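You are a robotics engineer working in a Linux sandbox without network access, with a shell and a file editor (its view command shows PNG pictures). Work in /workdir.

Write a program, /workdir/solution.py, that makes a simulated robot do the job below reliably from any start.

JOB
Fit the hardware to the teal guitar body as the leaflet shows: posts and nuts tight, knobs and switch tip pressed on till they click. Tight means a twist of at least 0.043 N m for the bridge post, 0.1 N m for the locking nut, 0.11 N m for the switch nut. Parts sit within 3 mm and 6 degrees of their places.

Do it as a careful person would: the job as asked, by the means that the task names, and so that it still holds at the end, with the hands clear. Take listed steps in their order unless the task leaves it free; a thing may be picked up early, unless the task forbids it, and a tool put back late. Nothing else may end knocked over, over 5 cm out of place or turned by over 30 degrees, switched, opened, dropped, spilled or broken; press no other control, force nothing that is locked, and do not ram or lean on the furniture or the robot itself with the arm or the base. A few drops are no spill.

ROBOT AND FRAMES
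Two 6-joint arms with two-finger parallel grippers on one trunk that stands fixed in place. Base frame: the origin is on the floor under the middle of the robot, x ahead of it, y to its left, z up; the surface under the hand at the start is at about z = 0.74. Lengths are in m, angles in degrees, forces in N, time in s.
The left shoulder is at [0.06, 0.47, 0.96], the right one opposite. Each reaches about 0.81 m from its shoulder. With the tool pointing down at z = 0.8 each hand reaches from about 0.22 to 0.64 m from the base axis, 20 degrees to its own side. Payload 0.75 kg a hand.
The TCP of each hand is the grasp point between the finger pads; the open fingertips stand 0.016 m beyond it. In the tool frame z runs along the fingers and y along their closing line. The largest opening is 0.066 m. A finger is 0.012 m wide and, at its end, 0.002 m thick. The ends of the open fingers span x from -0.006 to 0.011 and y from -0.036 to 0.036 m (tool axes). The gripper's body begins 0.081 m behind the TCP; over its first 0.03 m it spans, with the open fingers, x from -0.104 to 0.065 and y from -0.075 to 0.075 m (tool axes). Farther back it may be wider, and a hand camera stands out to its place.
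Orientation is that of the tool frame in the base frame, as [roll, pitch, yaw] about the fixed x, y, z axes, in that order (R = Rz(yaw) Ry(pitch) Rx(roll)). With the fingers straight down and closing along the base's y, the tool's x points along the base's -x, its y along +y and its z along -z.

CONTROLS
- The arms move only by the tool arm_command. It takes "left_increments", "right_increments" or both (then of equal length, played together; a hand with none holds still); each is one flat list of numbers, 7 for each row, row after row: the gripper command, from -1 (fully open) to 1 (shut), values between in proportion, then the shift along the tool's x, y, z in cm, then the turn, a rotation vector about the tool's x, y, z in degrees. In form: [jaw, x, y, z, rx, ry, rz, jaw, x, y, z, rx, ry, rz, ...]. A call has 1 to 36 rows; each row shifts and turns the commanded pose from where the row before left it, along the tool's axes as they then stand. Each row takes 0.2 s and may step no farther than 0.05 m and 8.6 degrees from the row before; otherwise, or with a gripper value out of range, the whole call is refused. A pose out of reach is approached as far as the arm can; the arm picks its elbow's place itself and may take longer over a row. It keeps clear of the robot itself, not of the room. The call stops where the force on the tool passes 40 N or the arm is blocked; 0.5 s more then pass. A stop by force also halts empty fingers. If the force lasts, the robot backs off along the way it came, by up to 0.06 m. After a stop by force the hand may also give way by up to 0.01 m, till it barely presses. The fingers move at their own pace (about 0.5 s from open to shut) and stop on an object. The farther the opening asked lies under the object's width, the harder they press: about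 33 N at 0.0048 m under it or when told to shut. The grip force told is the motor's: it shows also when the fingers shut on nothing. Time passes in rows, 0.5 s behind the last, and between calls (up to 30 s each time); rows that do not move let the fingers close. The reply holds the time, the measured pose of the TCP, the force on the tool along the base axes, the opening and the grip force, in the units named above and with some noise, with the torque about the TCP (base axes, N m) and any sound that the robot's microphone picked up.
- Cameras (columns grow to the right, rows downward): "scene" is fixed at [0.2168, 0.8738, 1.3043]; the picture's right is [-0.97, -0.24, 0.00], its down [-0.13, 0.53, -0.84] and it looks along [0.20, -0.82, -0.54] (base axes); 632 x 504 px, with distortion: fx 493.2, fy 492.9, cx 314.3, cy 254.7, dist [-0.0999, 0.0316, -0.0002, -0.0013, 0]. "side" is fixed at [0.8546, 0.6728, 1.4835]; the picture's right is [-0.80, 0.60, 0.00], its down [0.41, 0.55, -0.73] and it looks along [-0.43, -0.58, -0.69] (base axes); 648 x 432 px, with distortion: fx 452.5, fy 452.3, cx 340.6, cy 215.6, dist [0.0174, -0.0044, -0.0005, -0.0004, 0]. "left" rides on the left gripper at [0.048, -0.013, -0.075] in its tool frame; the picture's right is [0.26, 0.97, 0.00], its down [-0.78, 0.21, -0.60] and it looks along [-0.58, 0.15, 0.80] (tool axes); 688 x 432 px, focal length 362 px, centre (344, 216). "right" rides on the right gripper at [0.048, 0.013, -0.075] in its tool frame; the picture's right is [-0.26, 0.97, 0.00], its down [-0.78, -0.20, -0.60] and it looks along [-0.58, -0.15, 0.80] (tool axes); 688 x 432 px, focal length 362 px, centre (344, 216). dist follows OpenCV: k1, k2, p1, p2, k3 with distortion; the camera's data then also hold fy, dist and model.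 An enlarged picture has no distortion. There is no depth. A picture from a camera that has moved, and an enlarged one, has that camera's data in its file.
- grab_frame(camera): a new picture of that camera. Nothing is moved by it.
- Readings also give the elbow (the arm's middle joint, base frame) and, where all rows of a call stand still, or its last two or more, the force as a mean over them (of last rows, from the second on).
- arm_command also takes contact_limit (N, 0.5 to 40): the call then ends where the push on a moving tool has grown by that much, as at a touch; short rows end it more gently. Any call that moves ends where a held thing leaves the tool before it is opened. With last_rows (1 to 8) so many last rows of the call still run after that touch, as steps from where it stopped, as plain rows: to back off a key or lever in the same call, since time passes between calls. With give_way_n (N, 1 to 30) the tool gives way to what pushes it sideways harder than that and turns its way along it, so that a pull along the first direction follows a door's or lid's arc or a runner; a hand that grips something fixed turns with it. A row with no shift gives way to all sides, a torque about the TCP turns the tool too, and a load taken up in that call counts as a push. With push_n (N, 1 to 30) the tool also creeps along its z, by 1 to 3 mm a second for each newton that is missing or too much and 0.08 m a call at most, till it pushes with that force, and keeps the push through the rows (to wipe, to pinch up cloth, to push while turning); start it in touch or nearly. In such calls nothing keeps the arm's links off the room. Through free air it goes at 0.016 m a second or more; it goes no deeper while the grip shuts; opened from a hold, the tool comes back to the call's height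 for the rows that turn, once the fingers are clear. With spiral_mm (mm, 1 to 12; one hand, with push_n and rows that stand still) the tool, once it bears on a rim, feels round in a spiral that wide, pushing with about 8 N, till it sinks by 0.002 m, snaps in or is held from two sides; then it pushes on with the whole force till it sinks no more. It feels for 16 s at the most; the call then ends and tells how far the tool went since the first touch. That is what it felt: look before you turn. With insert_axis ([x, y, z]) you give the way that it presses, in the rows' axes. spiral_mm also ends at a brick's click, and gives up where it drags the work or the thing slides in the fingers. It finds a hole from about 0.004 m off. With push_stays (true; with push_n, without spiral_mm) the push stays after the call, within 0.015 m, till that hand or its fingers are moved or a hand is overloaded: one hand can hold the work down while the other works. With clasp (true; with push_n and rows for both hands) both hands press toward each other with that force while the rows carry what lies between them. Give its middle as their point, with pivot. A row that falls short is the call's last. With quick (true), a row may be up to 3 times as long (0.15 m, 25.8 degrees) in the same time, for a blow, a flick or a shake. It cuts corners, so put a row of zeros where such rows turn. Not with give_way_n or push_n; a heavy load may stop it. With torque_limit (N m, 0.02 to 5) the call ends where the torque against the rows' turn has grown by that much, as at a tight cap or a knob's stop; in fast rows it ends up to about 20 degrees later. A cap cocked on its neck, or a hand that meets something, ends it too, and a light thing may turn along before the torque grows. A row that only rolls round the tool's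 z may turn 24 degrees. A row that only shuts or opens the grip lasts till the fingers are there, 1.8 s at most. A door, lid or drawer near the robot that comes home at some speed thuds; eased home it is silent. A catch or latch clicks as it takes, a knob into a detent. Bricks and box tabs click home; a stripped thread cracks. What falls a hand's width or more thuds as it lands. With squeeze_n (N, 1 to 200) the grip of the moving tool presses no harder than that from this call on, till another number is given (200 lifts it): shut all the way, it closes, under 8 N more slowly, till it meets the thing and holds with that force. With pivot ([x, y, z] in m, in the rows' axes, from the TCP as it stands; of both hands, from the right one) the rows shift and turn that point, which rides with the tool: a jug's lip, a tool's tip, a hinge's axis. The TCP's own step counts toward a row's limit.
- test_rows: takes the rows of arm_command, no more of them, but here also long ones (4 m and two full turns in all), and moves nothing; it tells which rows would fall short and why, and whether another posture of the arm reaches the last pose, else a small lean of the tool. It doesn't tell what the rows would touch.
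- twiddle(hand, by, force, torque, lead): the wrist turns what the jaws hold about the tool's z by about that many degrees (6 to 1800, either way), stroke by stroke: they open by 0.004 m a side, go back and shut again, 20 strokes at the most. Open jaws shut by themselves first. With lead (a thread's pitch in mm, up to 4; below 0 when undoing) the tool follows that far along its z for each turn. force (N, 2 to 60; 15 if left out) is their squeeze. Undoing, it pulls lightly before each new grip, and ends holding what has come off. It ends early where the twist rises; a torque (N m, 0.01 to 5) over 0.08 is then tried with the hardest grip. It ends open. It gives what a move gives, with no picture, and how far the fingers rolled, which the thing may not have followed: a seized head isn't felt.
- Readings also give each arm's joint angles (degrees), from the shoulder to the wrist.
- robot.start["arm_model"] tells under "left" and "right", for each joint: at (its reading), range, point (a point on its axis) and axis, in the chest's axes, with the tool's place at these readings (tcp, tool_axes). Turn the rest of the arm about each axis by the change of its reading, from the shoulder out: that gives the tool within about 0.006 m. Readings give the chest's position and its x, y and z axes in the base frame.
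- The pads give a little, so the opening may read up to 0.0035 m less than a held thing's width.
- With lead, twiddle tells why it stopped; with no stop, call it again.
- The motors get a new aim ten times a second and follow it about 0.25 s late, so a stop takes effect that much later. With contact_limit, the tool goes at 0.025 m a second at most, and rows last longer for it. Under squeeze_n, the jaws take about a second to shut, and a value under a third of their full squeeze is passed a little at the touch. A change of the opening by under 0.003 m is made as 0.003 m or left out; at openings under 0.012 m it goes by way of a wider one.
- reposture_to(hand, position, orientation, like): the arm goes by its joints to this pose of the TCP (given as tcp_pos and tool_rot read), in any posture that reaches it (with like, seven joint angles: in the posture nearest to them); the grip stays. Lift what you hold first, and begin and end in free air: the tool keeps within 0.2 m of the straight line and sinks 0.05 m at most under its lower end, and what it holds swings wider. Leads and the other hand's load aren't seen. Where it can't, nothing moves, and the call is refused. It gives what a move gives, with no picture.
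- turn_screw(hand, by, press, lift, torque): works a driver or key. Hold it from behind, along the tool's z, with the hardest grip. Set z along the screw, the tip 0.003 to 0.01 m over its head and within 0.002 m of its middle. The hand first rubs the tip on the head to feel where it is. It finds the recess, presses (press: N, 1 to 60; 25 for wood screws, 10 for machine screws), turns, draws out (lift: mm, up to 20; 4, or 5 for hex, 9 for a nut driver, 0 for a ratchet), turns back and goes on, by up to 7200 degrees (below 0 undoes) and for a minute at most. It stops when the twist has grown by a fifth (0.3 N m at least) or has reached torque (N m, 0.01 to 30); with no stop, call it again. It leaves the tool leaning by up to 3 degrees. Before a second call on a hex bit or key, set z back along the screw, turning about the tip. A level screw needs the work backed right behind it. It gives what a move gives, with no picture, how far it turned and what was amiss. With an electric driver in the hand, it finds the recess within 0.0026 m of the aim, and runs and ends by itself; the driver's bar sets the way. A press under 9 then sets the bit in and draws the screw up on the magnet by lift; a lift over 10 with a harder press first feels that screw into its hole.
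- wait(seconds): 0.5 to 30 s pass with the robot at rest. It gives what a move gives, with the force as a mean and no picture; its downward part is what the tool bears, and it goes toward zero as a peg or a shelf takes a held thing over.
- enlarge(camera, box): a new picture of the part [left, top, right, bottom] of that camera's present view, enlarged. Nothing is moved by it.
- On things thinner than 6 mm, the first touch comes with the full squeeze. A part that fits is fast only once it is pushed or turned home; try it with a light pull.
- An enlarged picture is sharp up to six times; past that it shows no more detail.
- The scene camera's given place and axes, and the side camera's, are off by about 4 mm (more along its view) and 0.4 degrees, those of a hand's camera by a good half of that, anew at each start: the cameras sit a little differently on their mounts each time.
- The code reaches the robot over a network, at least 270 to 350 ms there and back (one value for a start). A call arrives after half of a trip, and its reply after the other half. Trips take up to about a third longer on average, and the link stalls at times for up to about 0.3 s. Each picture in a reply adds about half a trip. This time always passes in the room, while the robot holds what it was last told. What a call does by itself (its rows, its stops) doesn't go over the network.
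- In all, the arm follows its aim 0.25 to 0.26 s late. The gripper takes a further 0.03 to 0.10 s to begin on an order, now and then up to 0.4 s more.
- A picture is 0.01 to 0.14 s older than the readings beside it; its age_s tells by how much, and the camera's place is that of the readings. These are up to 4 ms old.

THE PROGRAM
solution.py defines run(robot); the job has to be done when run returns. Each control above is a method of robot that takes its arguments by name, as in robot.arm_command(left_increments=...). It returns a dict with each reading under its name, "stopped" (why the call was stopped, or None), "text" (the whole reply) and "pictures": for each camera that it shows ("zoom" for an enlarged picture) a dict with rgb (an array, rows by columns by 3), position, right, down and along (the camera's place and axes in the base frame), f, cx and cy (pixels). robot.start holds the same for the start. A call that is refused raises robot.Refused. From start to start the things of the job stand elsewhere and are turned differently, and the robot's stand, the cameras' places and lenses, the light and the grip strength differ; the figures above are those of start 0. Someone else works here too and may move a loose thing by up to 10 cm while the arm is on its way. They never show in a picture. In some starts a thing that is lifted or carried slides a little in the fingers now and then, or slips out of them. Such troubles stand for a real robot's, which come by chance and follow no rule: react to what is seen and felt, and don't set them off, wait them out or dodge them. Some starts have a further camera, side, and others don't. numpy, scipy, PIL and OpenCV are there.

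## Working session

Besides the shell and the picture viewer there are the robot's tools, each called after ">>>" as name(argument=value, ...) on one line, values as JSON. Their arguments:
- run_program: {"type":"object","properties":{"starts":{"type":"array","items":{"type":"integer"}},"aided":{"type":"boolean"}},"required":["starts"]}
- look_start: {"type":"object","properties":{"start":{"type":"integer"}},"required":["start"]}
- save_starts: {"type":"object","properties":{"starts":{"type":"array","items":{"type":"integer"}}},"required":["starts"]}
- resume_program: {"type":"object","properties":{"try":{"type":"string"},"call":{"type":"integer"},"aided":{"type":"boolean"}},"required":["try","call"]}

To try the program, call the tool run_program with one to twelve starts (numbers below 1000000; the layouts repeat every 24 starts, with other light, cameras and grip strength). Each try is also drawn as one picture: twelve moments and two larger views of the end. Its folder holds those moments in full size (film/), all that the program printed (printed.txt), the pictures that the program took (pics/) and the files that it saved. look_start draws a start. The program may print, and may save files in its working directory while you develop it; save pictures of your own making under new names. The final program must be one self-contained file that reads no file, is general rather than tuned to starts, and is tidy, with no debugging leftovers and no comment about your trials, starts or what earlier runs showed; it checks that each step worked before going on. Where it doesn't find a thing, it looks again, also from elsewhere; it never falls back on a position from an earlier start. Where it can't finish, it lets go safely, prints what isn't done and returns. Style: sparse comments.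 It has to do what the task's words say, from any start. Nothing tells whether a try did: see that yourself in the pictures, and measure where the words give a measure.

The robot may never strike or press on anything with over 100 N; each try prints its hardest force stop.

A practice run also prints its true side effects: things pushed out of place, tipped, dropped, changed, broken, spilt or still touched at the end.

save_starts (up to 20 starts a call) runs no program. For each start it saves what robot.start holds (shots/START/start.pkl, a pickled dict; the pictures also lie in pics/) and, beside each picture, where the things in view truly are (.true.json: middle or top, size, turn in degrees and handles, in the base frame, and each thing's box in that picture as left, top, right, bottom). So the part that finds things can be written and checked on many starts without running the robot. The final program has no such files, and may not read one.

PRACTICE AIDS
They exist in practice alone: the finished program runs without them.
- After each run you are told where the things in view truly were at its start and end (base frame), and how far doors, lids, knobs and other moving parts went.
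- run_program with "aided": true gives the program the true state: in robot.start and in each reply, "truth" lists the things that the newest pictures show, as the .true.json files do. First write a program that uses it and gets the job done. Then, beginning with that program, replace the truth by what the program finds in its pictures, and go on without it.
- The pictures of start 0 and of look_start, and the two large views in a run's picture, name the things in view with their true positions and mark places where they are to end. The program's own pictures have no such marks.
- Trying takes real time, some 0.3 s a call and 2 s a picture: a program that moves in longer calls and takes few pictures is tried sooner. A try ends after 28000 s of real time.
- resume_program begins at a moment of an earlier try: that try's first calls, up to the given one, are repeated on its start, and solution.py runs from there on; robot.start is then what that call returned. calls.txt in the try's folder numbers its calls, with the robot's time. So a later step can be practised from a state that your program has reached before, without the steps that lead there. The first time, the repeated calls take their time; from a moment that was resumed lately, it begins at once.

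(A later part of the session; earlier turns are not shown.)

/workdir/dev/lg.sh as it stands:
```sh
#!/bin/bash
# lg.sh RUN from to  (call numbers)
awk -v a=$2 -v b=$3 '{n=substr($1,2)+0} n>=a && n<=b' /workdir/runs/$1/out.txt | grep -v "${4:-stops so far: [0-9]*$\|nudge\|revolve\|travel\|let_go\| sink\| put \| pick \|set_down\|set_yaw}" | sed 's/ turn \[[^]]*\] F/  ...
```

```bash
cd /workdir; cat src/p8_plan.py; cat dev/x3.py
```

```text
# ---------------------------------------------------------------- parts and holds

SPIN = 15
PITCH = MM
LEANS = np.arange(-180, 180, 7.5)


def pad_margin(X):
    """How far points in the tool's frame lie inside the outline of the finger pads."""
    depth = PAD[2] - X[..., 2]
    return np.minimum(depth, np.minimum(X[..., 0] + 1.8 * MM + 0.355 * depth, 8.3 * MM + 0.19 * depth - X[..., 0]))


class Holds:
    """Poses of the hand on a part, each with the width between the fingers and a cost; slack eases the limits on their use."""

    def __init__(self, *groups, slack=3):
        hands, widths, costs = zip(*groups)
        self.hands = Pose(np.vstack([h.p for h in hands]), np.vstack([h.R for h in hands]))
        self.widths, self.costs = np.hstack(widths), np.hstack(costs)
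        self.slack = np.broadcast_to(slack, self.costs.shape)

    def group(self):
        return self.hands, self.widths, self.costs


def holds_on(rim, band, yaws=(0,), along=(0,), skews=(0,), rolls=(0,), depths=(-2, -0.5, 0.8, 2, 3.2, 4.6, 6.5), floor=-99, extra=0.):
    """Groups of holds on a wall, given by its rim and a band of heights in mm; a number for the rim is a round part's diameter."""
    low, high = np.array(band) * MM
    if np.ndim(rim):
        (rim, tangents), leans, acrosses, breadth = resample(rim * MM, 2 * MM), LEANS[abs(LEANS) < 50], (3.3,), 9
        normals = np.cross(tangents, UP)
    else:
        normals, leans, acrosses, breadth = np.array([(0, 1., 0), (0, -1, 0)]), LEANS, (0.5, 3.3, 6), 1
        rim = normals * rim / 2 * MM
    wall, normals = np.vstack([level(rim, z) for z in np.linspace(low, high, 7)]), np.tile(normals, (7, 1))
    lean, roll, across, depth = np.array(list(itertools.product(leans, rolls, acrosses, depths)), float).T
    for yaw, skew, x in itertools.product(yaws, skews, along):
        R = hand_axes(yaw + skew, lean, roll)
        hands = Pose(heading(yaw) * x * MM + UP * (low + high) / 2 - apply(R, np.c_[across * MM, 0 * lean, PAD[2] - depth * MM]), R)
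        X, facing = (wall - hands.p[:, None]) @ R, R[:, :, 1] @ normals.T
        inside = [np.where(side * facing > 0.5, pad_margin(X), -1) for side in (1, -1)]
        right, left = (np.where(i > 0, side * X[..., 1], -1).max(1) for i, side in zip(inside, (1, -1)))
        hands, width = hands + R[:, :, 1] * (right - left)[:, None] / 2, right + left
        margin = np.minimum(inside[0].max(1), inside[1].max(1))
        cover = np.clip(np.array(inside) / MM, 0, 1).sum((0, 2)) / (14 * breadth) * min((high - low) / (6 * MM), 1.5)
        cost = np.clip(1 - margin / (4 * MM), 0, 1) + 0.4 * np.clip(1 - cover, 0, 1) + abs(across - 3.3) / 25 + depth / 100
        cost += abs(x) / 60 + abs(skew) / 25 + abs(roll) / 12 + extra
        tips = (hands @ PAD)[:, 2] - abs(R[:, 2, 0]) * 5 * MM - abs(R[:, 2, 1]) * (width / 2 + 3 * MM)
        good = (margin > 1.4 * MM) & (width < WIDE - 5.5 * MM) & (tips > floor * MM)
        yield hands[good], width[good], cost[good]


class Kind:
    """A kind of part, held across its width by a band of its height, both in mm."""

    def __init__(self, name, shape, width, band, squeeze=30, rests=(0,), turns=2, reversible=False, along=(0,), others=(), waist=None,
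                 chrome=False):
        self.name, self.shape, self.width, self.squeeze, self.rests, self.turns = name, shape, width * MM, squeeze, rests, turns
        self.round = isinstance(shape, Turned)
        self.spins = Pose(R=about(2, -rad(np.arange(0, 360, SPIN if self.round else 360 / turns))))
        self.middle, self.over = UP * shape.height / 2, Pose(UP * (2 * waist * MM if waist else shape.height), about(int(self.round), np.pi))
        self.sides = [Pose()] + [self.over] * reversible
        self.wall, self.others = (width if self.round else shape.curves[0], band, (0, 180) if turns == 1 else (0,), along), others
        self.holds = Holds(*holds_on(*self.wall))
        self.chance = (0.41 if chrome else 0.48) if self.round else 0.34
        self.sure = 0.14 * len(shape.edges(np.array([0.04, 0.1, 0.16]), MM)[0])

    def awkward_holds(self):
        """Holds for a part that lies in a tight spot, crosswise at the edge of reach, on its side or on its back."""
        depths, length = np.arange(-4, 9, 1.), self.shape.height / MM
        if self.round:
            hands, widths, costs = next(holds_on(oblong(0, -length / 2, 0, 6, length, 0.5), (-2, 2), depths=(3.2, 4.6, 6.5)))
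            return Holds(self.holds.group(), (Pose(R=about(0, -np.pi / 2)) @ hands, widths, costs), slack=6)
        groups = list(holds_on(*self.wall, np.arange(-48, 49, 8), (-18, -12, -6, 0, 6, 12, 18), depths, -13))
        groups += [group for other in self.others for group in holds_on(depths=depths, **other)]
        for R in about(0, rad([90, 180, 270])):
            low, high = (bound(self.shape.corners @ R.T, 0) / MM for bound in (np.min, np.max))
            rim = oblong(*(low + high) / 2, *(high - low)[:2], 0.5)
            for hands, widths, costs in holds_on(rim, (max(high[2] - 9, low[2]), high[2]), along=(-12, 0, 12), depths=(1.8, 3.2, 4.6)):
                groups.append((Pose(R=R.T) @ hands, widths, costs))
        return Holds(*groups)


POSTS = Kind('bridge post', POST, 15.8, (8, 12), rests=(56, 90, 125), waist=10, chrome=True)
SPACERS = Kind('spacer', SPACER, 14, (0, 8), 25, (0, 90), reversible=True)
NUTS = Kind('locking nut', NUT, 15.8, (0, 8.8), 40, (0, 90, 180), chrome=True)
KNOBS = Kind('knob', KNOB, 24.8, (0, 10.4), rests=(0, 90, 180))
TIPS = Kind('switch tip', TIP, 9.4, (0, 13), rests=(0, 90, 180))
WASHERS = Kind('switch washer', WASHER, 34, (0, 1.8), 12, reversible=True)
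SWITCH_NUTS = Kind('switch nut', SWITCH_NUT, 19, (0, 6), 40, (0, 90), reversible=True, chrome=True)
TAILPIECES = Kind('tailpiece', TAILPIECE, 18, (0, 11), along=(-24, -12, 0, 12, 24),
                  others=[dict(rim=oblong(0, 0, 0, 58, 15, 2), band=(11, 15), yaws=(90,), skews=(-8, 0, 8), floor=11.2, extra=4)])
BRIDGES = Kind('bridge', BRIDGE, 13.7, (0, 9), along=(-20, -10, 0, 10, 20))
PICKUPS = Kind('pickup', PICKUP, 38, (14, 25), along=(-12, 0, 12))
RINGS = Kind('pickup ring', RING, 46, (0, 8), along=(-24, -12, 0, 12, 24),
             others=[dict(rim=oblong(39.9, 0, 0, 9.2, 46, 0.5), band=(0, 8), yaws=(90, 270), along=(-3,), skews=(-9, 0, 9))])
GUARDS = Kind('finger guard', GUARD, 43, (0, 3), 20, turns=1, along=(-24, -12, 0, 12, 24))


class Part:
    """pose is where it lies, if known; grip is its pose in the tool's frame, and pinch its point between the pads."""

    def __init__(self, kind, pose=None):
        self.kind, self.pose, self.last, self.stopover = kind, pose, None, None
        self.grip, self.pinch, self.width, self.askew, self.across = None, None, kind.width, False, True
        self.fitted, self.just_seen, self.moved, self.patience = False, False, 0, 0
        self.turned, self.twists, self.worked = None, 0, False

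    def middle(self, pose=None):
        return (pose or self.pose) @ self.kind.middle

    def lose(self):
        self.last, self.pose, self.turned = self.pose, None, None

    def hold(self):
        return Holds((self.grip.inv[None], self.width, 9), slack=6)


class Place:
    """Where a part goes, with marks of (shape, pose) to aim by.

    Above that, in mm, it meets its guide at entry, is free of it at clear, and has to be pressed or screwed from start."""

    def __init__(self, pose, entry=0., marks=(), finish=None, start=0., twist=0., clear=0., cost=0.):
        self.pose, self.marks, self.finish, self.twist, self.cost = pose, marks, finish, twist, cost
        self.entry, self.start, self.clear = entry * MM, start * MM, max(entry, clear) * MM


def squared(kind, pose):
    """The same pose of a round part, spun so that its y axis is level."""
    if not kind.round:
        return pose
    return Pose(pose.p, about(2, rad(bearing(pose.axis))) @ about(1, rad(angle_between(pose.axis, UP))))


def stances(kind, pose):
    """All poses in which a part looks the same, in the order of a clockwise turn."""
    found = [squared(kind, pose @ side) @ kind.spins for side in kind.sides]
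    return Pose(np.vstack([f[:].p for f in found]), np.vstack([f.R for f in found]))


def finger_gap(obstacles, heights, tools, opening, points=FINGERTIP):
    aside = tools.R[..., 1] * np.reshape(opening, (-1, 1)) / 2
    return np.minimum(*[obstacles.gap(heights, tools + side * aside, points * MM * (1, side, 1)) for side in (-1, 1)])


def rate(arm, obstacles, kind, pose, holds, drop=0.3 * MM):
    """For each stance of a part and each hold, a cost that is endless where it can't be done, and the joint angles.

    The fingertips may keep the hand up by drop."""
    tools = stances(kind, pose)[:, None] @ holds.hands
    q, lean, slant = arm.solve(tools), angle_between(tools.axis, -UP), deg(np.arcsin(np.clip(abs(tools.R[..., 2, 1]), 0, 1)))
    room, cost, slack, drop = arm.room(q), np.full(lean.shape, np.inf), holds.slack, np.broadcast_to(drop, holds.costs.shape)
    excess = np.max([3 - room, 32 - deg(q[..., 2]), lean - 54, slant - 32, deg(abs(q[..., 3])) - 100], 0)
    able = (excess < slack) & (room > -1)
    for i in np.array_split(np.argwhere(able), 1 + able.sum() // 500) if able.any() else ():
        i = tuple(i.T)
        tips = np.minimum(*[finger_gap(obstacles, obstacles.close, tools[i], holds.widths[i[1]] + more) for more in (0, 5 * MM)])
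        free = tips > -drop[i[1]]
        if not free.any():
            continue
        i, tips = tuple(k[free] for k in i), tips[free]
        opening = holds.widths[i[1]] + 5 * MM
        hand = np.minimum(obstacles.gap(obstacles.wide, tools[i], HAND), finger_gap(obstacles, obstacles.wide, tools[i], opening, FINGER[8:]))
        hand += slack[i[1]] / 2 * MM - np.minimum(tips, 0)
        snug = finger_gap(obstacles, obstacles.near, tools[i], opening + 2 * MM) < 0.5 * MM
        cost[i] = np.where(hand > 3 * MM, 0.4 * snug + np.clip(1 - tips / (2 * MM), 0, 2) ** 2 + 0.5 * np.clip(1 - hand / 0.012, 0, 1), np.inf)
    strain = np.clip(1.25 - room / 12, 0, 1) + 2.5 * np.clip(1 - (deg(q[..., 2]) - 32) / 25, 0, 1) ** 2 + np.clip(1 - deg(q[..., 4]) / 35, 0, 1)
    return cost + 0.4 * np.maximum(excess, 0) + 0.5 * strain + 0.4 * (lean / 50) ** 2 + slant / 60 + 0.03 * q[..., 5] ** 2, q


def arcs(cost, q):
    """How many degrees a held round part can be turned clockwise from each stance."""
    cost, q = cost.reshape(-1, 360 // SPIN, cost.shape[-1]), q.reshape(-1, 360 // SPIN, *q.shape[1:])
    link = np.isfinite(cost + np.roll(cost, -1, 1)) & (abs(q - np.roll(q, -1, 1)).max(-1) < rad(35))
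    return SPIN * np.cumprod([np.roll(link, -k, 1) for k in range(20)], 0).sum(0).reshape(-1, cost.shape[-1])


def rate_place(arm, obstacles, kind, place, holds):
    """Like rate, with the cost of what has to be done at the place."""
    pose = place.pose + UP * (place.start if place.finish == 'screw' else 0.6 * MM)
    drop = (2 if place.entry and not place.finish else 0.35) + (holds.slack > 3) * (1.2 if place.entry else 8)
    cost, q = rate(arm, obstacles, kind, pose, holds, drop * MM)
    lean = angle_between((stances(kind, place.pose)[:, None] @ holds.hands).axis, -UP)
    if place.finish == 'screw':
        arc = arcs(cost, q)
        cost = np.where(arc >= 75, 0.3 * cost + 100 / np.maximum(arc, 1), np.inf)
    return cost + (lean / (33 if place.finish else 60)) ** 2 * (place.entry > 0) + place.cost


def free_spots(world, obstacles, shape, pose, spare):
    """Points of the bench and the body with flat room for a shape in this attitude."""
    chart = Chart(0, 4 * MM)
    outline = np.round(footprint(shape, Pose(R=pose.R) + pose.p * (1, 1, 0))[:, ::-1] / chart.cell).astype(np.int32) + 25
    room = cv2.dilate(cv2.fillConvexPoly(np.zeros((51, 51), np.uint8), outline, 1), disc(spare / chart.cell))
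    high, low = cv2.dilate(obstacles.near[::4, ::4], room), cv2.erode(world.floor[::4, ::4], room)
    cells = np.argwhere((high - low < MM) & (low > world.table - MM))
    return np.c_[chart.point(cells)[:, :2], low[tuple(cells.T)]]


def stagings(world, obstacles, part, ends, tilts, rng):
    """Places where a part can be set down to be taken anew: within easy reach near the ends of its way, and between the arms."""
    kind, places = part.kind, []
    for tilt in tilts:
        ways = [(yaw, 0.024) for yaw in range(0, 360, 45)] if tilt else [(0, spare) for spare in (0.016, 0.01, 0.004)]
        for yaw, spare in ways if kind.round else [(yaw, 0.008) for yaw in np.arange(0, 360 / kind.turns, 22.5)]:
            pose = lying(kind.shape, tilt, yaw) if kind.round else Pose(R=about(2, rad(yaw)))
            spots = free_spots(world, obstacles, kind.shape, pose, spare)
            far = np.array([norm((spots - arm.shoulder)[:, :2], axis=1) for arm in world.bot.arms])
            luck = 0.03 * norm(spots[:, :2] - rng.uniform((0.3, -0.3), (0.6, 0.3)), axis=1) / 0.1
            for badness in [abs(far.min(0) - 0.43) + 0.5 * norm(spots - X, axis=1) for X in ends] + [far.max(0)] if len(spots) else ():
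                places.append(Place(pose + spots[(badness + luck).argmin()], cost=0.3 * bool(tilt) + 0.001 / spare))
    return places


def cheapest_way(world, part, here, seat, holds, first, rng):
    """For each arm and hold, at the cost first, the cheapest next place and the cost of all the way from there to the seat."""
    kind, obstacles = part.kind, world.obstacles(part)
    sockets = [Place(pose + UP * 2 * MM, 8, [(SOCKET, pose)]) for pose in (world.mat @ Pose(np.array(at) * MM) for at in SOCKETS)
               if kind is POSTS and all(p is part or p.pose is None or norm((p.middle() - pose.p)[:2]) > 0.02 for p in world.parts)]
    places, puts = [], []
    for hops, tilts in enumerate((None, [t for t in kind.rests if t < 60], [t for t in kind.rests if t == 90])):
        more = stagings(world, obstacles, part, (here.p, seat.pose.p), tilts, rng) + sockets * (hops == 1) if hops else [seat]
        places += more
        puts += [[rate_place(arm, obstacles, kind, place, holds).min(0) for arm in world.bot.arms] for place in more]
        values = np.r_[0, np.full(len(places) - 1, np.inf)]
        for _ in range(3):
            onward = (np.array(puts) + values[:, None, None]).min(0)
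            values[1:] = 1 + 0.3 * part.moved ** 2 + (np.array(puts)[1:] + holds.costs + onward).min((1, 2), initial=np.inf)
        totals = np.array(puts) + values[:, None, None] + first
        if totals.min() < 2.2 + 2.3 * hops:
            break
    return np.array(places)[totals.argmin(0)], totals.min(0)


def plan_take(world, part, seat, rng, daring):
    """The best way to take a part up: an arm, the part's stance, the hand's pose on it and the width there.

    An awkward hold serves only to lay the part down better; daring varies the choice."""
    kind, obstacles, arms = part.kind, world.obstacles(part), world.bot.arms
    part.pose = world.resting(kind.shape, part.pose)
    for awkward in (False, True):
        holds = kind.awkward_holds() if awkward else kind.holds
        whim = np.sum((stances(kind, part.pose)[:, None] @ holds.hands).R * unit(rng.normal(size=9)).reshape(3, 3), (2, 3))
        takes = np.array([rate(arm, obstacles, kind, part.pose, holds, MM)[0] + daring * whim for arm in arms])[:, :len(kind.spins.R)]
        totals = takes.min(1) + holds.costs + 0.3 * daring * rng.random(len(holds.costs))
        places = np.full(totals.shape, seat)
        if not awkward and np.isfinite(totals).any():
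            places, totals = cheapest_way(world, part, part.pose, seat, holds, totals, rng)
        if np.isfinite(totals).any():
            a, g = np.unravel_index(totals.argmin(), totals.shape)
            part.stopover, part.patience = None if places[a, g] is seat else places[a, g], 0 if awkward else 3
            return arms[a], stances(kind, part.pose)[takes[a, :, g].argmin()], holds.hands[g], holds.widths[g]


def plan_place(world, arm, seat, rng):
    """Where the held part is to go next, if this hold is still to be used."""
    part, usual = arm.held, arm.held.kind.holds
    if part.patience <= 0:
        return None
    if np.isfinite(rate_place(arm, world.obstacles(), part.kind, part.stopover or seat, part.hold())).any():
        return part.stopover or seat
    holds = Holds(part.hold().group(), usual.group(), slack=np.r_[part.hold().slack, usual.slack])
    first = np.where(np.outer([other is arm for other in world.bot.arms], np.arange(len(holds.costs)) == 0), 0, np.inf)
    places, totals = cheapest_way(world, part, arm.tool() @ part.grip, seat, holds, first, rng)
    if np.isfinite(totals).any():
        return places.flat[totals.argmin()]

def fingerprint(start):
    return tuple(np.round(start['pictures']['scene']['position'], 3).tolist())
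def shape_name(s):
    if isinstance(s, Above): return (shape_name(s.shape), s.z / MM)
    return next((k for k, v in globals().items() if v is s), None)
TAG = ['']
def brief(r):
    if isinstance(r, Kind): return r.name
    if isinstance(r, Pose): return 'P%s tilt %.1f yaw %.1f' % (np.round(r.p / MM, 1), angle_between(r.axis, UP), bearing(r.R[:, 0]))
    if isinstance(r, Place): return 'Place(%s)' % brief(r.pose)
    if isinstance(r, Arm): return r.side
    if isinstance(r, (tuple, list)): return '(' + ', '.join(brief(x) for x in r) + ')'
    if isinstance(r, np.ndarray) and r.ndim: return str(np.round(r / MM, 2))
    if isinstance(r, (float, np.floating)): return '%.4g' % r
    return str(r)
def trace(name, extra=None):
    f = globals()[name]
    def g(*a, **k):
        TAG.append(name); t = NOW[0]
        try:
            r = f(*a, **k)
            say('  ' * (len(TAG) - 2) + name, '%.0fs' % (NOW[0] - t), '' if r is None else brief(r), extra(*a) if extra else '')
            return r
        except Trouble as e:
            say('  ' * (len(TAG) - 2) + name, 'TROUBLE', e); raise
        finally: TAG.pop()
    globals()[name] = g
def instrument():
    look, fit0, nudge = Arm.look, fit, Arm.nudge
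    def look2(self, *a, **k):
        p = look(self, *a, **k)
        if TAG[-1] != 'take_bearings': p.idx = len(SHOTS); keep(TAG[-1], p, fits=[])
        return p
    Arm.look = look2
    def fit2(pictures, shape, *a, **k):
        r = fit0(pictures, shape, *a, **k)
        if len(pictures) == 1 and hasattr(pictures[0], 'idx'):
            SHOTS[pictures[0].idx]['fits'].append((shape_name(shape), r[0].p, r[0].R, r[1], r[2], a[0].p, a[0].R))
        return r
    globals()['fit'] = fit2
    def nudge2(self, point, shift, *a, **k):
        p = self.tool() @ point; r = nudge(self, point, shift, *a, **k)
        say('          nudge', shift / MM, 'got', (self.tool() @ point - p) / MM, 'strain', self.strain() / MM, 'F', self.force); return r
    Arm.nudge = nudge2
    rev = revolve
    def revolve2(arm, tool, axis, angles, rise=0., push=0.):
        rev(arm, tool, axis, angles, rise, push)
        if rise <= 0: say('          revolve %.0f..%.0f' % (angles[0], angles[-1]), 'lag', deg(arm.aim - arm.q), 'tq %.3f' % arm.torque[2], arm.force, 'open %.1f sq %.0f' % (arm.opening / MM, arm.squeeze), 'at', (arm.tool() @ PAD - axis) / MM)
    globals()['revolve'] = revolve2
    bear0 = bear
    def bear2(arm, point, R, force):
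        p = arm.tool() @ point; bear0(arm, point, R, force)
        say('          bear %.1f' % force, 'got', (arm.tool() @ point - p) / MM, 'z %.1f' % ((arm.tool() @ point)[2] / MM), 'turn', deg(rotvec(arm.tool().R @ R.T)), 'F', arm.force, 'lead', deg(arm.aim - arm.q))
    globals()['bear'] = bear2
    hand = lambda arm: 'q%s open %.1f sq %.0f' % (np.round(deg(arm.q)), arm.opening / MM, arm.squeeze)
    trace('spot', lambda arm, part, *a: 's%d was %s' % (len(SHOTS) - 1, brief(part.pose)))
    trace('check_load', lambda arm: 's%d grip %s axis %s %s' % (len(SHOTS) - 1, (arm.held.grip.p - PAD) / MM, arm.held.grip.axis, hand(arm)))
    trace('aim_by', lambda *a: 's%d' % (len(SHOTS) - 1))
    trace('home', lambda arm, point, goal, *a: 'miss %s' % ((goal - arm.tool() @ point) / MM))
    trace('set_yaw', lambda arm, pose, *a: 'miss %s turn %s' % ((pose.p - arm.tool().p) / MM, deg(rotvec(pose.R @ arm.tool().R.T))))
    trace('travel', lambda arm, *a: arm.side + ' ' + hand(arm))
    trace('plan_take', lambda w, part, *a: part.kind.name)
    ass = assign
    def assign2(world, found):
        before = [p for p in world.parts if p.pose is None]; ass(world, found)
        say('      assign', len(found), 'top', [(k.name, round(m)) for m, p, k in sorted(found, key=lambda f: -f[0])[:2]], '->', [(p.kind.name, brief(Pose(p.middle(), p.pose.R))) for p in before if p.pose is not None])
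    globals()['assign'] = assign2
    trace('follow_body', lambda w, arm: brief(w.body))
    for n in 'take_bearings touch_down settle plan_place stir lift_off lay_down inspect hunt sink put press start_thread pick set_down fit_part recover search examine best_stroke screw let_go'.split(): trace(n)
class Done(Exception): pass
GROUPS = [(POSTS, BRIDGES), (SPACERS, TAILPIECES, NUTS), (PICKUPS, RINGS), (WASHERS, SWITCH_NUTS, TIPS)]
DEADLINE, DROP = [1e9], [0]
def name_of(kind): return [k for k, v in globals().items() if v is kind][0]
def dropping(rng):
    play0, set_down0 = Arm.play, set_down
    def play(self, path, **o):
        if not (DROP[0] == 2 and self.held): return play0(self, path, **o)
        DROP[0] = 0; rows = self.rows(path); n = int(np.clip(len(rows) * rng.uniform(0.45, 0.9), 3, 36)); rows = rows[:n]
        for r in rows[-2:]: r[0] = float(1 - 2 * min(self.opening + 0.02, WIDE) / WIDE)
        self.bot.call('arm_command', **{self.side + '_increments': np.ravel(rows).tolist()}); self.reset(); self.grip(0.)
        say('DROPPED', self.held.kind.name, brief(self.tool() @ self.held.grip)); return dict(stopped='dropped')
    def set_down2(world, arm, place, is_seat, rng):
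        if not is_seat: return set_down0(world, arm, place, is_seat, rng)
        if not DROP[0]: raise Done
        part = arm.held; cost = rate_place(arm, world.obstacles(), part.kind, place, part.hold())[:, 0]
        goal = stances(part.kind, place.pose)[cost.argmin()] @ part.grip.inv + UP * (place.clear + 0.025) + heading(rng.uniform(0, 360)) * 0.03
        DROP[0] = 2; travel(arm, arm.reach(goal), world.obstacles())
    Arm.play = play; globals()['set_down'] = set_down2
def drop_loop(world, rng):
    dropping(rng); steps = list({kind: i for i, (kind, _) in reversed(list(enumerate(seats(world))))}.items())
    steps += [s for s in steps if s[0] in (TAILPIECES, BRIDGES)]
    for i in rng.permutation(len(steps)):
        kind, step = steps[i]
        for trial in range(2):
            t = NOW[0]; DEADLINE[0] = t + 480; DROP[0] = 1; say('=====', name_of(kind), 'drop')
            try: fit_part(world, step, rng); say('RESULT', name_of(kind), 'fitted?', round(NOW[0] - t)); break
            except Done: say('RESULT', name_of(kind), 'ok', round(NOW[0] - t))
            except (Trouble, TimeoutError) as e: say('RESULT', name_of(kind), 'FAILED', round(NOW[0] - t), e); break
            finally: open('state_%d.bin' % NOW[1], 'wb').write(save_state(world)); dump()
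            if NOW[0] > LIMIT - 300: break
        DEADLINE[0] = 1e9; DROP[0] = 0
        for arm in world.bot.arms:
            if arm.held:
                try: part = arm.held; lay_down(world, arm); part.fitted = True
                except Trouble: recover(world)
        for part in world.parts:
            if part.kind is kind and part.pose is None and part.last is not None: part.pose = part.last
            if part.kind is kind: part.fitted = False; part.moved = 0
        if NOW[0] > LIMIT - 300: break
def main(robot):
    bot = Bot(robot); key = fingerprint(robot.start); n, tasks = TASKS.get(key, (-1, ['ALL']))
    instrument()
    if n in STATES:
        world = load_state(bot, base64.b64decode(STATES[n]))
        if 'resume' in tasks:
            for arm, jaw, aim, bias in zip(bot.arms, *[world.saved[k] for k in ('jaw', 'aim', 'bias')]): arm.jaw, arm.aim, arm.bias = jaw, aim, bias
        else:
            for arm in bot.arms: arm.reset(); arm.move([PARK])
    else:
        TAG.append('survey'); world = survey(bot); TAG.pop(); open('state.bin', 'wb').write(save_state(world))
        for p in world.parts: say(p.kind.name, None if p.pose is None else (p.middle() / MM, round(angle_between(p.pose.axis, UP))))
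    rng = np.random.default_rng(0); call0 = Bot.call
    def limited(self, name, **kw):
        if NOW[0] > min(LIMIT, DEADLINE[0]) and name in ('enlarge', 'grab_frame'): raise TimeoutError
        return call0(self, name, **kw)
    Bot.call = limited; skip = []
    if 'DROPS' in tasks: drop_loop(world, np.random.default_rng(n + LIMIT))
    for step in range(20):
        try: kind, seat = next(itertools.islice(seats(world), step, None))
        except Exception: break
        name = name_of(kind)
        if (tasks.count(name) or 'ALL' in tasks) and kind not in skip and NOW[0] < LIMIT:
            if name in tasks: tasks.remove(name)
            say('=====', name); t = NOW[0]; DEADLINE[0] = t + 1000
            try: fit_part(world, step, rng); say('RESULT', name, 'ok', round(NOW[0] - t))
            except (Trouble, TimeoutError) as e:
                say('RESULT', name, 'FAILED', round(NOW[0] - t), e); DEADLINE[0] = 1e9; withdraw(world)
                skip += [kind] + [k for g in GROUPS if kind in g for k in g[g.index(kind):]]
            open('state_%d.bin' % NOW[1], 'wb').write(save_state(world)); dump()
    withdraw(world)
    import resource; r = resource.getrusage(resource.RUSAGE_SELF); say('USAGE', r.ru_maxrss // 1024, 'MB', round(r.ru_utime + r.ru_stime), 's')
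```

```bash
cd /workdir; grep -n "TROUBLE\|RESULT\|=====" runs/033_start121/out.txt | tail -40 | cut -c1-200; echo; dev/lg.sh 033_start142 950 992
```

```text
90:[239 484s] ===== POSTS
95:[243 504s]   pick TROUBLE the bridge post is not where it was
307:[476 997s] RESULT POSTS ok 512
308:[476 997s] ===== POSTS
312:[479 1007s]   pick TROUBLE the bridge post is not where it was
427:[600 1280s] RESULT POSTS ok 283
428:[600 1280s] ===== SPACERS
466:[632 1332s] RESULT SPACERS ok 53
467:[632 1332s] ===== SPACERS
501:[660 1381s] RESULT SPACERS ok 49
502:[660 1381s] ===== TAILPIECES
605:[757 1566s] RESULT TAILPIECES ok 184
606:[757 1566s] ===== NUTS
692:[852 1784s] RESULT NUTS ok 218
693:[852 1784s] ===== NUTS
780:[949 2008s] RESULT NUTS ok 224
781:[949 2008s] ===== BRIDGES
850:[1008 2112s] RESULT BRIDGES ok 104
851:[1008 2112s] ===== PICKUPS
886:[1037 2176s] RESULT PICKUPS ok 64
887:[1037 2176s] ===== PICKUPS
926:[1071 2247s] RESULT PICKUPS ok 70
927:[1071 2247s] ===== RINGS
996:[1132 2373s] RESULT RINGS ok 126
997:[1132 2373s] ===== RINGS
1036:[1170 2448s]     put TROUBLE the pickup ring has shifted in the fingers
1037:[1170 2448s]   set_down TROUBLE the pickup ring has shifted in the fingers
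1060:[1189 2487s] RESULT RINGS ok 114
1061:[1189 2487s] ===== GUARDS
1092:[1215 2540s] RESULT GUARDS ok 54
1093:[1215 2540s] ===== WASHERS
1133:[1249 2646s]         travel TROUBLE the arm was stopped on its way
1134:[1249 2646s]       aim_by TROUBLE the arm was stopped on its way
1135:[1249 2646s]     put TROUBLE the arm was stopped on its way
1136:[1249 2646s]   set_down TROUBLE the arm was stopped on its way
1221:[1335 2868s] RESULT WASHERS ok 328
1222:[1335 2868s] ===== SWITCH_NUTS
1874:[2266 4502s]   screw TROUBLE the hand was stopped
1877:[2271 4513s] RESULT SWITCH_NUTS FAILED 1645 

[954 1881s] home 7s miss [0.52 0.36 0.67]
[957 1884s] check_load 0s 0.7664 s176 grip [-2.39 -0.38 15.41] axis [ 0.12 -0. -0.99] q[ 7. 11. 133. 5. 41. 35.] open 37.4 sq 28
[957 1884s] plan_place 0s Place(P[434.8 -16.9 778.5] t0.0 y0.2) 
[960 1894s] aim_by 9s [-0.66 0.94 -0.64] s177
[961 1894s] check_load 0s 0.7454 s178 grip [-2.52 -0.4 15.54] axis [ 0.13 -0. -0.99] q[ 50. 41. 74. -8. 61. -128.] open 37.4 sq 28
[966 1903s] home 5s miss [-0.03 -0.38 -0.44]
[972 1911s] bear 2.0 got [ 0.02 0.07 -1.99] z 777.9 F [-4.2 -4.1 0.2]
[972 1911s] settle 1s -2.336e-05 
[975 1915s] spot 0s (P[433.2 -17.2 777.4] t0.0 y-179.9, 0.6873) s179 was P[434.1 -15.9 777.9] t0.0 y-179.8
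[975 1915s] fit_part 52s 
[975 1915s] RESULT PICKUPS ok 52
[975 1915s] ===== PICKUPS
[975 1915s] plan_take 0s (right, P[ 323.8 -287. 740.5] t0.0 y-5.2, P[ 4.6 0. 28.9] t172.5 y180.0, 0.038) pickup
[978 1924s] spot 0s (P[ 324.2 -287.1 740.3] t0.0 y-5.2, 0.7451) s180 was P[ 323.8 -287. 740.5] t0.0 y-5.2
[983 1933s] home 6s miss [-0.33 -0.24 0.12]
[986 1936s] check_load 0s 0.7309 s181 grip [-2.06 -0.33 13.14] axis [ 0.13 -0.01 -0.99] q[ 32. 19. 121. 4. 46. 32.] open 37.4 sq 28
[986 1936s] plan_place 0s Place(P[ 435.2 -114.9 778.5] t0.0 y0.2) 
[989 1943s] aim_by 7s [-0.99 0.36 -0.27] s182
[990 1943s] check_load 0s 0.5351 s183 grip [-0.12 0.24 15.92] axis [ 0.09 -0.01 -1. ] q[45. 61. 33. 3. 92. 45.] open 37.4 sq 28
[992 1949s] recover 5s 
[992 1949s] plan_place 0s Place(P[ 435.2 -114.9 778.5] t0.0 y0.2) 
```

```bash
cd /workdir; ls -la --time-style=full-iso runs/033_start142/{out.txt,calls.txt,log.pkl,film.png,printed.txt} runs/033_start140/{out.txt,calls.txt,film.png} runs/033_start134/{out.txt,calls.txt,film.png}; ls -la --time-style=full-iso runs/033_start142/ | grep "s18[0-9]\|state"; free -m; dmesg 2>/dev/null | tail -5
```

```text
-rw-r--r-- 1 agent agent   41296 1970-01-01 00:00:00.000000000 +0000 runs/033_start134/calls.txt
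-rw-r--r-- 1 agent agent 1374326 1970-01-01 00:00:00.000000000 +0000 runs/033_start134/film.png
-rw-r--r-- 1 agent agent  155306 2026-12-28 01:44:16.709533177 +0000 runs/033_start134/out.txt
-rw-r--r-- 1 agent agent   41890 1970-01-01 00:00:00.000000000 +0000 runs/033_start140/calls.txt
-rw-r--r-- 1 agent agent 1395956 1970-01-01 00:00:00.000000000 +0000 runs/033_start140/film.png
-rw-r--r-- 1 agent agent  160851 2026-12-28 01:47:05.286573928 +0000 runs/033_start140/out.txt
-rw-r--r-- 1 agent agent   23729 1970-01-01 00:00:00.000000000 +0000 runs/033_start142/calls.txt
-rw-r--r-- 1 agent agent 1368317 1970-01-01 00:00:00.000000000 +0000 runs/033_start142/film.png
-rw-r--r-- 1 agent agent 4336721 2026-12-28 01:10:54.441623097 +0000 runs/033_start142/log.pkl
-rw-r--r-- 1 agent agent  102405 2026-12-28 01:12:51.221617853 +0000 runs/033_start142/out.txt
-rw-r--r-- 1 agent agent     251 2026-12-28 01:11:34.313621306 +0000 runs/033_start142/printed.txt
-rw-r--r--   1 agent agent   74988 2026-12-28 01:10:59.841772030 +0000 s180_spot.jpg
-rw-r--r--   1 agent agent   77150 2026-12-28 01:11:08.540855029 +0000 s181_check_load.jpg
-rw-r--r--   1 agent agent   85692 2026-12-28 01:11:15.448572495 +0000 s182_aim_by.jpg
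-rw-r--r--   1 agent agent   86671 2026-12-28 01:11:17.186568133 +0000 s183_check_load.jpg
-rw-r--r--   1 agent agent   86699 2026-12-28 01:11:23.881710929 +0000 s184_aim_by.jpg
-rw-r--r--   1 agent agent   86971 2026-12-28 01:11:25.578751715 +0000 s185_check_load.jpg
-rw-r--r--   1 agent agent   85320 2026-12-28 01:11:32.528673508 +0000 s186_aim_by.jpg
-rw-r--r--   1 agent agent   86953 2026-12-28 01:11:34.169494224 +0000 s187_check_load.jpg
-rw-r--r--   1 agent agent    6777 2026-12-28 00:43:57.233695724 +0000 state.bin
-rw-r--r--   1 agent agent    7119 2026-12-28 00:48:57.493682240 +0000 state_398.bin
-rw-r--r--   1 agent agent    7398 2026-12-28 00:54:43.057666721 +0000 state_556.bin
-rw-r--r--   1 agent agent    7610 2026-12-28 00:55:33.245664467 +0000 state_584.bin
-rw-r--r--   1 agent agent    7791 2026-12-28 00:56:19.757662378 +0000 state_611.bin
-rw-r--r--   1 agent agent    7980 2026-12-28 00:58:01.025865059 +0000 state_667.bin
-rw-r--r--   1 agent agent    8163 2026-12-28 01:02:52.393644745 +0000 state_761.bin
-rw-r--r--   1 agent agent    8342 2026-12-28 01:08:33.561629424 +0000 state_877.bin
-rw-r--r--   1 agent agent    8501 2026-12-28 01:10:10.897625053 +0000 state_944.bin
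-rw-r--r--   1 agent agent    8706 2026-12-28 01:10:54.365623100 +0000 state_975.bin
               total        used        free      shared  buff/cache   available
Mem:            3984         416        3120          13         721        3568
Swap:              0           0           0
```

```bash
cd /workdir; sed -n 1222,1880p runs/033_start121/out.txt | grep -v "stops so far\|nudge\|revolve\| bear \|let_go\| sink\|set_yaw" | sed 's/ turn \[[^]]*\] F/ F/; s/  */ /g' | cut -c1-190 | head -150
```

```text
[1335 2868s] ===== SWITCH_NUTS
[1335 2868s] plan_take 0s (left, P[543.6 319.9 758.4] tilt 0.0 yaw -15.0, P[ 3.3 0. 18.6] tilt 180.0 yaw 180.0, 0.019) switch nut
[1336 2885s] travel 17s right q[ 5. -11. 95. 0. 85. -0.] open 47.7 sq 0
[1337 2889s] travel 20s left q[18. 42. 77. 1. 61. 6.] open 33.2 sq 0
[1339 2890s] spot 0s (P[543.5 320.2 758. ] tilt 0.0 yaw -15.0, 0.8169) s247 was P[543.6 319.9 758.4] tilt 0.0 yaw -15.0
[1342 2897s] home 4s miss [-0.04 -0.04 0.09]
[1345 2901s] check_load 0s 0.7525 s248 grip [ 0.36 -0.06 1.5 ] axis [ 0. 0. -1.] q[18. 42. 76. 1. 62. 6.] open 17.2 sq 33
[1345 2901s] pick 32s 
[1345 2901s] plan_place 0s Place(P[340. 0. 740.7] tilt 0.0 yaw 0.0) 
[1346 2908s] travel 8s left q[ 61. 52. 63. 0. 65. -26.] open 17.2 sq 33
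[1347 2910s] aim_by 9s [0. 0. 0.] s248
[1348 2910s] check_load 0s 0.6918 s249 grip [ 0.29 -0.03 1.65] axis [ 0. -0. -1.] q[ 61. 52. 63. 0. 64. -26.] open 17.2 sq 33
[1351 2916s] home 3s miss [ 0.08 -0.14 0.94]
[1352 2918s] put 17s [0. 0. 0.] 
[1355 2923s] spot 0s (P[339.5 -0.5 739.9] tilt 0.0 yaw -90.1, 0.6501) s250 was P[340. 0. 740.7] tilt 0.0 yaw -90.0
[1355 2923s] set_down 22s 
[1355 2923s] plan_take 0s (right, P[339.5 -0.5 740.7] tilt 0.0 yaw 60.0, P[ 1.8 0. 19.6] tilt 165.0 yaw 180.0, 0.019) switch nut
[1356 2930s] travel 7s left q[ 5. -10. 95. -0. 85. -0.] open 33.2 sq 0
[1357 2935s] travel 12s right q[60. 42. 82. -4. 42. -1.] open 32.8 sq 0
[1359 2936s] spot 0s (P[339.1 -0.5 739.5] tilt 0.0 yaw 60.0, 0.7427) s251 was P[339.5 -0.5 740.7] tilt 0.0 yaw 60.0
[1362 2943s] home 4s miss [-0.16 0. -0.33]
[1365 2947s] check_load 0s 0.7064 s252 grip [ 4.07 -0.61 1.3 ] axis [-0.27 -0. -0.96] q[60. 42. 82. -4. 43. -1.] open 17.6 sq 33
[1365 2947s] pick 24s 
[1365 2947s] plan_place 0s Place(P[ 571.4 -126.9 791.5] tilt 0.0 yaw 0.5) 
[1366 2953s] travel 6s right q[ 32. 58. 40. 7. 73. -45.] open 17.6 sq 33
[1368 2955s] aim_by 8s [-0.65 1.21 1.09] s253
[1369 2955s] check_load 0s 0.793 s254 grip [ 4.05 -0.63 1.39] axis [-0.27 -0. -0.96] q[ 32. 57. 40. 7. 73. -45.] open 17.6 sq 33
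[1372 2962s] home 4s miss [-0.25 0.49 -0.39]
[1375 2968s] home 6s miss [-0.03 0.43 -0.2 ]
[1379 2974s] settle 3s 0.003074 
[1379 2974s] put 27s [-0.65 1.21 1.09] 
[1382 2982s] start_thread 8s 110 
[1384 2986s] set_down 39s 
[1384 2986s] best_stroke 0s (right, P[-2.6 -0.7 19.7] tilt 172.5 yaw 15.0, 15) 
[1385 2994s] travel 8s right q[ 36. 60. 35. -7. 79. -159.] open 33.0 sq 0
[1391 3004s] home 10s miss [0.09 0.11 0.05]
[1396 3013s] home 2s miss [ 0.05 -0.09 0.66]
[1406 3030s] home 10s miss [0.62 0.11 0.81]
[1411 3039s] home 2s miss [ 0.75 1.05 -0.34]
[1423 3060s] home 14s miss [0.09 0.01 2.02]
[1432 3075s] home 9s miss [-0.7 -0.12 -0.54]
[1439 3087s] home 5s miss [ 0.63 -0.46 0.99]
[1444 3096s] home 2s miss [ 0.03 0.17 -0.47]
[1449 3104s] home 2s miss [ 0.86 -0.11 -0.2 ]
[1456 3117s] home 5s miss [-0.32 -0.27 0.25]
[1468 3137s] home 13s miss [0.81 0.42 1.91]
[1472 3144s] home 0s miss [-0.76 1.04 0.88]
[1476 3151s] home 0s miss [-0.48 0.72 0.67]
[1482 3161s] home 3s miss [0.94 0.7 0.81]
[1487 3169s] home 2s miss [0.6 0.71 0.8 ]
[1492 3178s] home 2s miss [-0.11 0.6 -0.69]
[1503 3196s] home 11s miss [0.66 0.23 0.17]
[1509 3206s] home 3s miss [0.76 0.04 0.44]
[1519 3223s] home 10s miss [ 0.94 0.15 -0.14]
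[1526 3235s] home 5s miss [ 0.76 -0.66 0.93]
[1539 3257s] home 15s miss [ 0.4 0.29 -0.28]
[1545 3268s] home 3s miss [0.04 0.06 0.46]
[1551 3278s] home 3s miss [-0.21 -0.37 -0.6 ]
[1557 3289s] home 3s miss [-0.48 0.06 -0.49]
[1561 3296s] home 0s miss [0.32 0.45 1.03]
[1565 3303s] home 0s miss [0.19 0.71 0.36]
[1571 3314s] home 3s miss [0.68 0.07 0.88]
[1576 3322s] home 2s miss [0.49 0.48 0.21]
[1580 3330s] home 0s miss [ 0.02 0.88 -0.37]
[1585 3339s] home 2s miss [ 0.54 0.01 -0.61]
[1589 3346s] home 0s miss [ 0.21 0.29 -0.47]
[1597 3359s] home 6s miss [-0.17 0.46 0.53]
[1603 3370s] home 3s miss [ 0.07 -0.01 -0.21]
[1613 3386s] home 10s miss [-0.04 0.5 1.29]
[1617 3393s] home 0s miss [0.76 0.56 0.34]
[1621 3400s] home 0s miss [ 0.3 0.58 -0.43]
[1625 3408s] home 0s miss [0.73 0.91 0.5 ]
[1630 3416s] home 2s miss [ 0.51 -0.21 0.55]
[1634 3423s] home 0s miss [-0.36 0.99 -0.61]
[1640 3433s] home 3s miss [ 0.21 -0.58 1.17]
[1644 3440s] home 0s miss [0.29 0.36 0.13]
[1651 3452s] home 5s miss [-0.76 0.12 -0.39]
[1655 3460s] home 0s miss [0.1 1.07 0.22]
[1659 3467s] home 0s miss [0.24 0.79 0.01]
[1663 3474s] home 0s miss [ 0.28 1.01 -0.19]
[1667 3481s] home 0s miss [0.16 0.77 0.03]
[1673 3491s] home 3s miss [ 0.36 -0.13 -0.64]
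[1677 3498s] home 0s miss [-0.04 0.05 0.12]
[1682 3506s] home 2s miss [ 0.46 -0.41 0. ]
[1686 3514s] home 0s miss [-0.55 -0.21 1.05]
[1690 3521s] home 0s miss [-0.69 0.94 0.93]
[1694 3528s] home 0s miss [-1.02 0.36 0.83]
[1698 3535s] home 0s miss [-0.26 0.5 0.32]
[1702 3542s] home 0s miss [-0.48 0.21 0.69]
[1706 3549s] home 0s miss [-0.44 0.58 -0.32]
[1710 3557s] home 0s miss [-0.81 0.73 0.26]
[1714 3564s] home 0s miss [-0.23 0.41 0.87]
[1718 3571s] home 0s miss [-0.09 0. 1.19]
[1722 3578s] home 0s miss [0.05 0.18 0.56]
[1726 3585s] home 0s miss [-0.34 0.59 1.12]
[1732 3596s] home 3s miss [ 0.27 -0.3 0.18]
[1744 3615s] home 12s miss [0.87 0.57 1.4 ]
[1750 3625s] home 3s miss [0.91 0.36 0.42]
[1755 3634s] home 2s miss [ 0.82 -0.92 -0.55]
[1762 3646s] home 5s miss [ 0.64 -0.01 1.2 ]
[1767 3654s] home 2s miss [0.51 0.81 0.19]
[1772 3663s] home 2s miss [ 0.9 -0.75 -0.31]
[1779 3675s] home 5s miss [0.08 0.63 0.95]
[1791 3695s] home 13s miss [0.84 0.68 1.77]
[1798 3707s] home 5s miss [-0.42 0.59 0.79]
[1803 3716s] home 2s miss [ 0.34 -0.06 -0.3 ]
[1809 3726s] home 3s miss [ 0.32 -0.07 0.19]
[1818 3741s] home 8s miss [ 0.12 0.53 -0.35]
[1823 3750s] home 2s miss [-0.3 0.55 -0.54]
[1838 3775s] home 18s miss [ 0.51 -0.31 0.13]
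[1844 3785s] home 3s miss [-0.7 0.15 1.08]
[1851 3797s] home 5s miss [0.61 0.33 0.48]
[1858 3808s] home 5s miss [ 0.26 -0.29 1.21]
[1863 3817s] home 2s miss [0.33 0.48 0.12]
[1869 3827s] home 3s miss [-0.45 0.09 -0.43]
[1875 3838s] home 4s miss [ 0.2 -0.59 0.31]
[1880 3846s] home 2s miss [ 0.97 -0.71 0.25]
[1884 3853s] home 0s miss [0.37 0.81 0.69]
[1889 3862s] home 2s miss [ 0.86 -0.34 -0.17]
[1893 3869s] home 0s miss [ 0.2 1.11 -0.25]
[1897 3876s] home 0s miss [-0.16 1.15 0.27]
[1902 3885s] home 2s miss [ 0.6 -0.03 0.73]
[1907 3893s] home 2s miss [-0.11 0.57 -0.65]
[1911 3900s] home 0s miss [ 0.38 1.14 -0.62]
[1916 3909s] home 2s miss [0.8 0.61 0.51]
[1922 3919s] home 3s miss [-0.39 0.62 0.19]
[1929 3930s] home 5s miss [ 0.11 -0.25 1.27]
[1936 3942s] home 5s miss [ 1.03 -0.15 1.26]
[1942 3953s] home 4s miss [-0.01 0.12 -0.2 ]
[1948 3963s] home 3s miss [ 0.31 -0.02 0.86]
[1955 3975s] home 5s miss [ 0.49 -0.01 1.29]
[1960 3983s] home 2s miss [ 0.96 -0.65 1.24]
[1969 3998s] home 8s miss [0.39 1.23 1.2 ]
[1974 4006s] home 2s miss [ 0.08 -0.18 -0.4 ]
[1981 4019s] home 5s miss [ 0.07 -0.01 0.75]
[1988 4031s] home 5s miss [-0.18 0.25 -0.01]
[1995 4043s] home 5s miss [-0.31 -0.08 -0.52]
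[2000 4051s] home 2s miss [0.66 0.76 0.8 ]
[2005 4060s] home 2s miss [ 0.35 1.11 -0.09]
[2010 4068s] home 2s miss [0.16 0.55 0.2 ]
[2017 4080s] home 5s miss [0.35 0.78 1.13]
[2022 4089s] home 2s miss [ 0.58 -0.48 -0.37]
[2027 4097s] home 2s miss [ 0.17 -0.07 -0.28]
[2035 4111s] home 6s miss [ 0.43 -0.36 1.22]
[2040 4119s] home 2s miss [0.99 0.84 1.19]
[2046 4129s] home 3s miss [0.19 0.45 0.62]
[2051 4138s] home 2s miss [ 0.89 -0.25 -0.6 ]
[2060 4152s] home 8s miss [ 0.69 -0.53 1.14]
[2072 4172s] home 13s miss [-0.45 -1.38 -1.48]
[2077 4181s] home 2s miss [-0.03 -0.89 -0.56]
```

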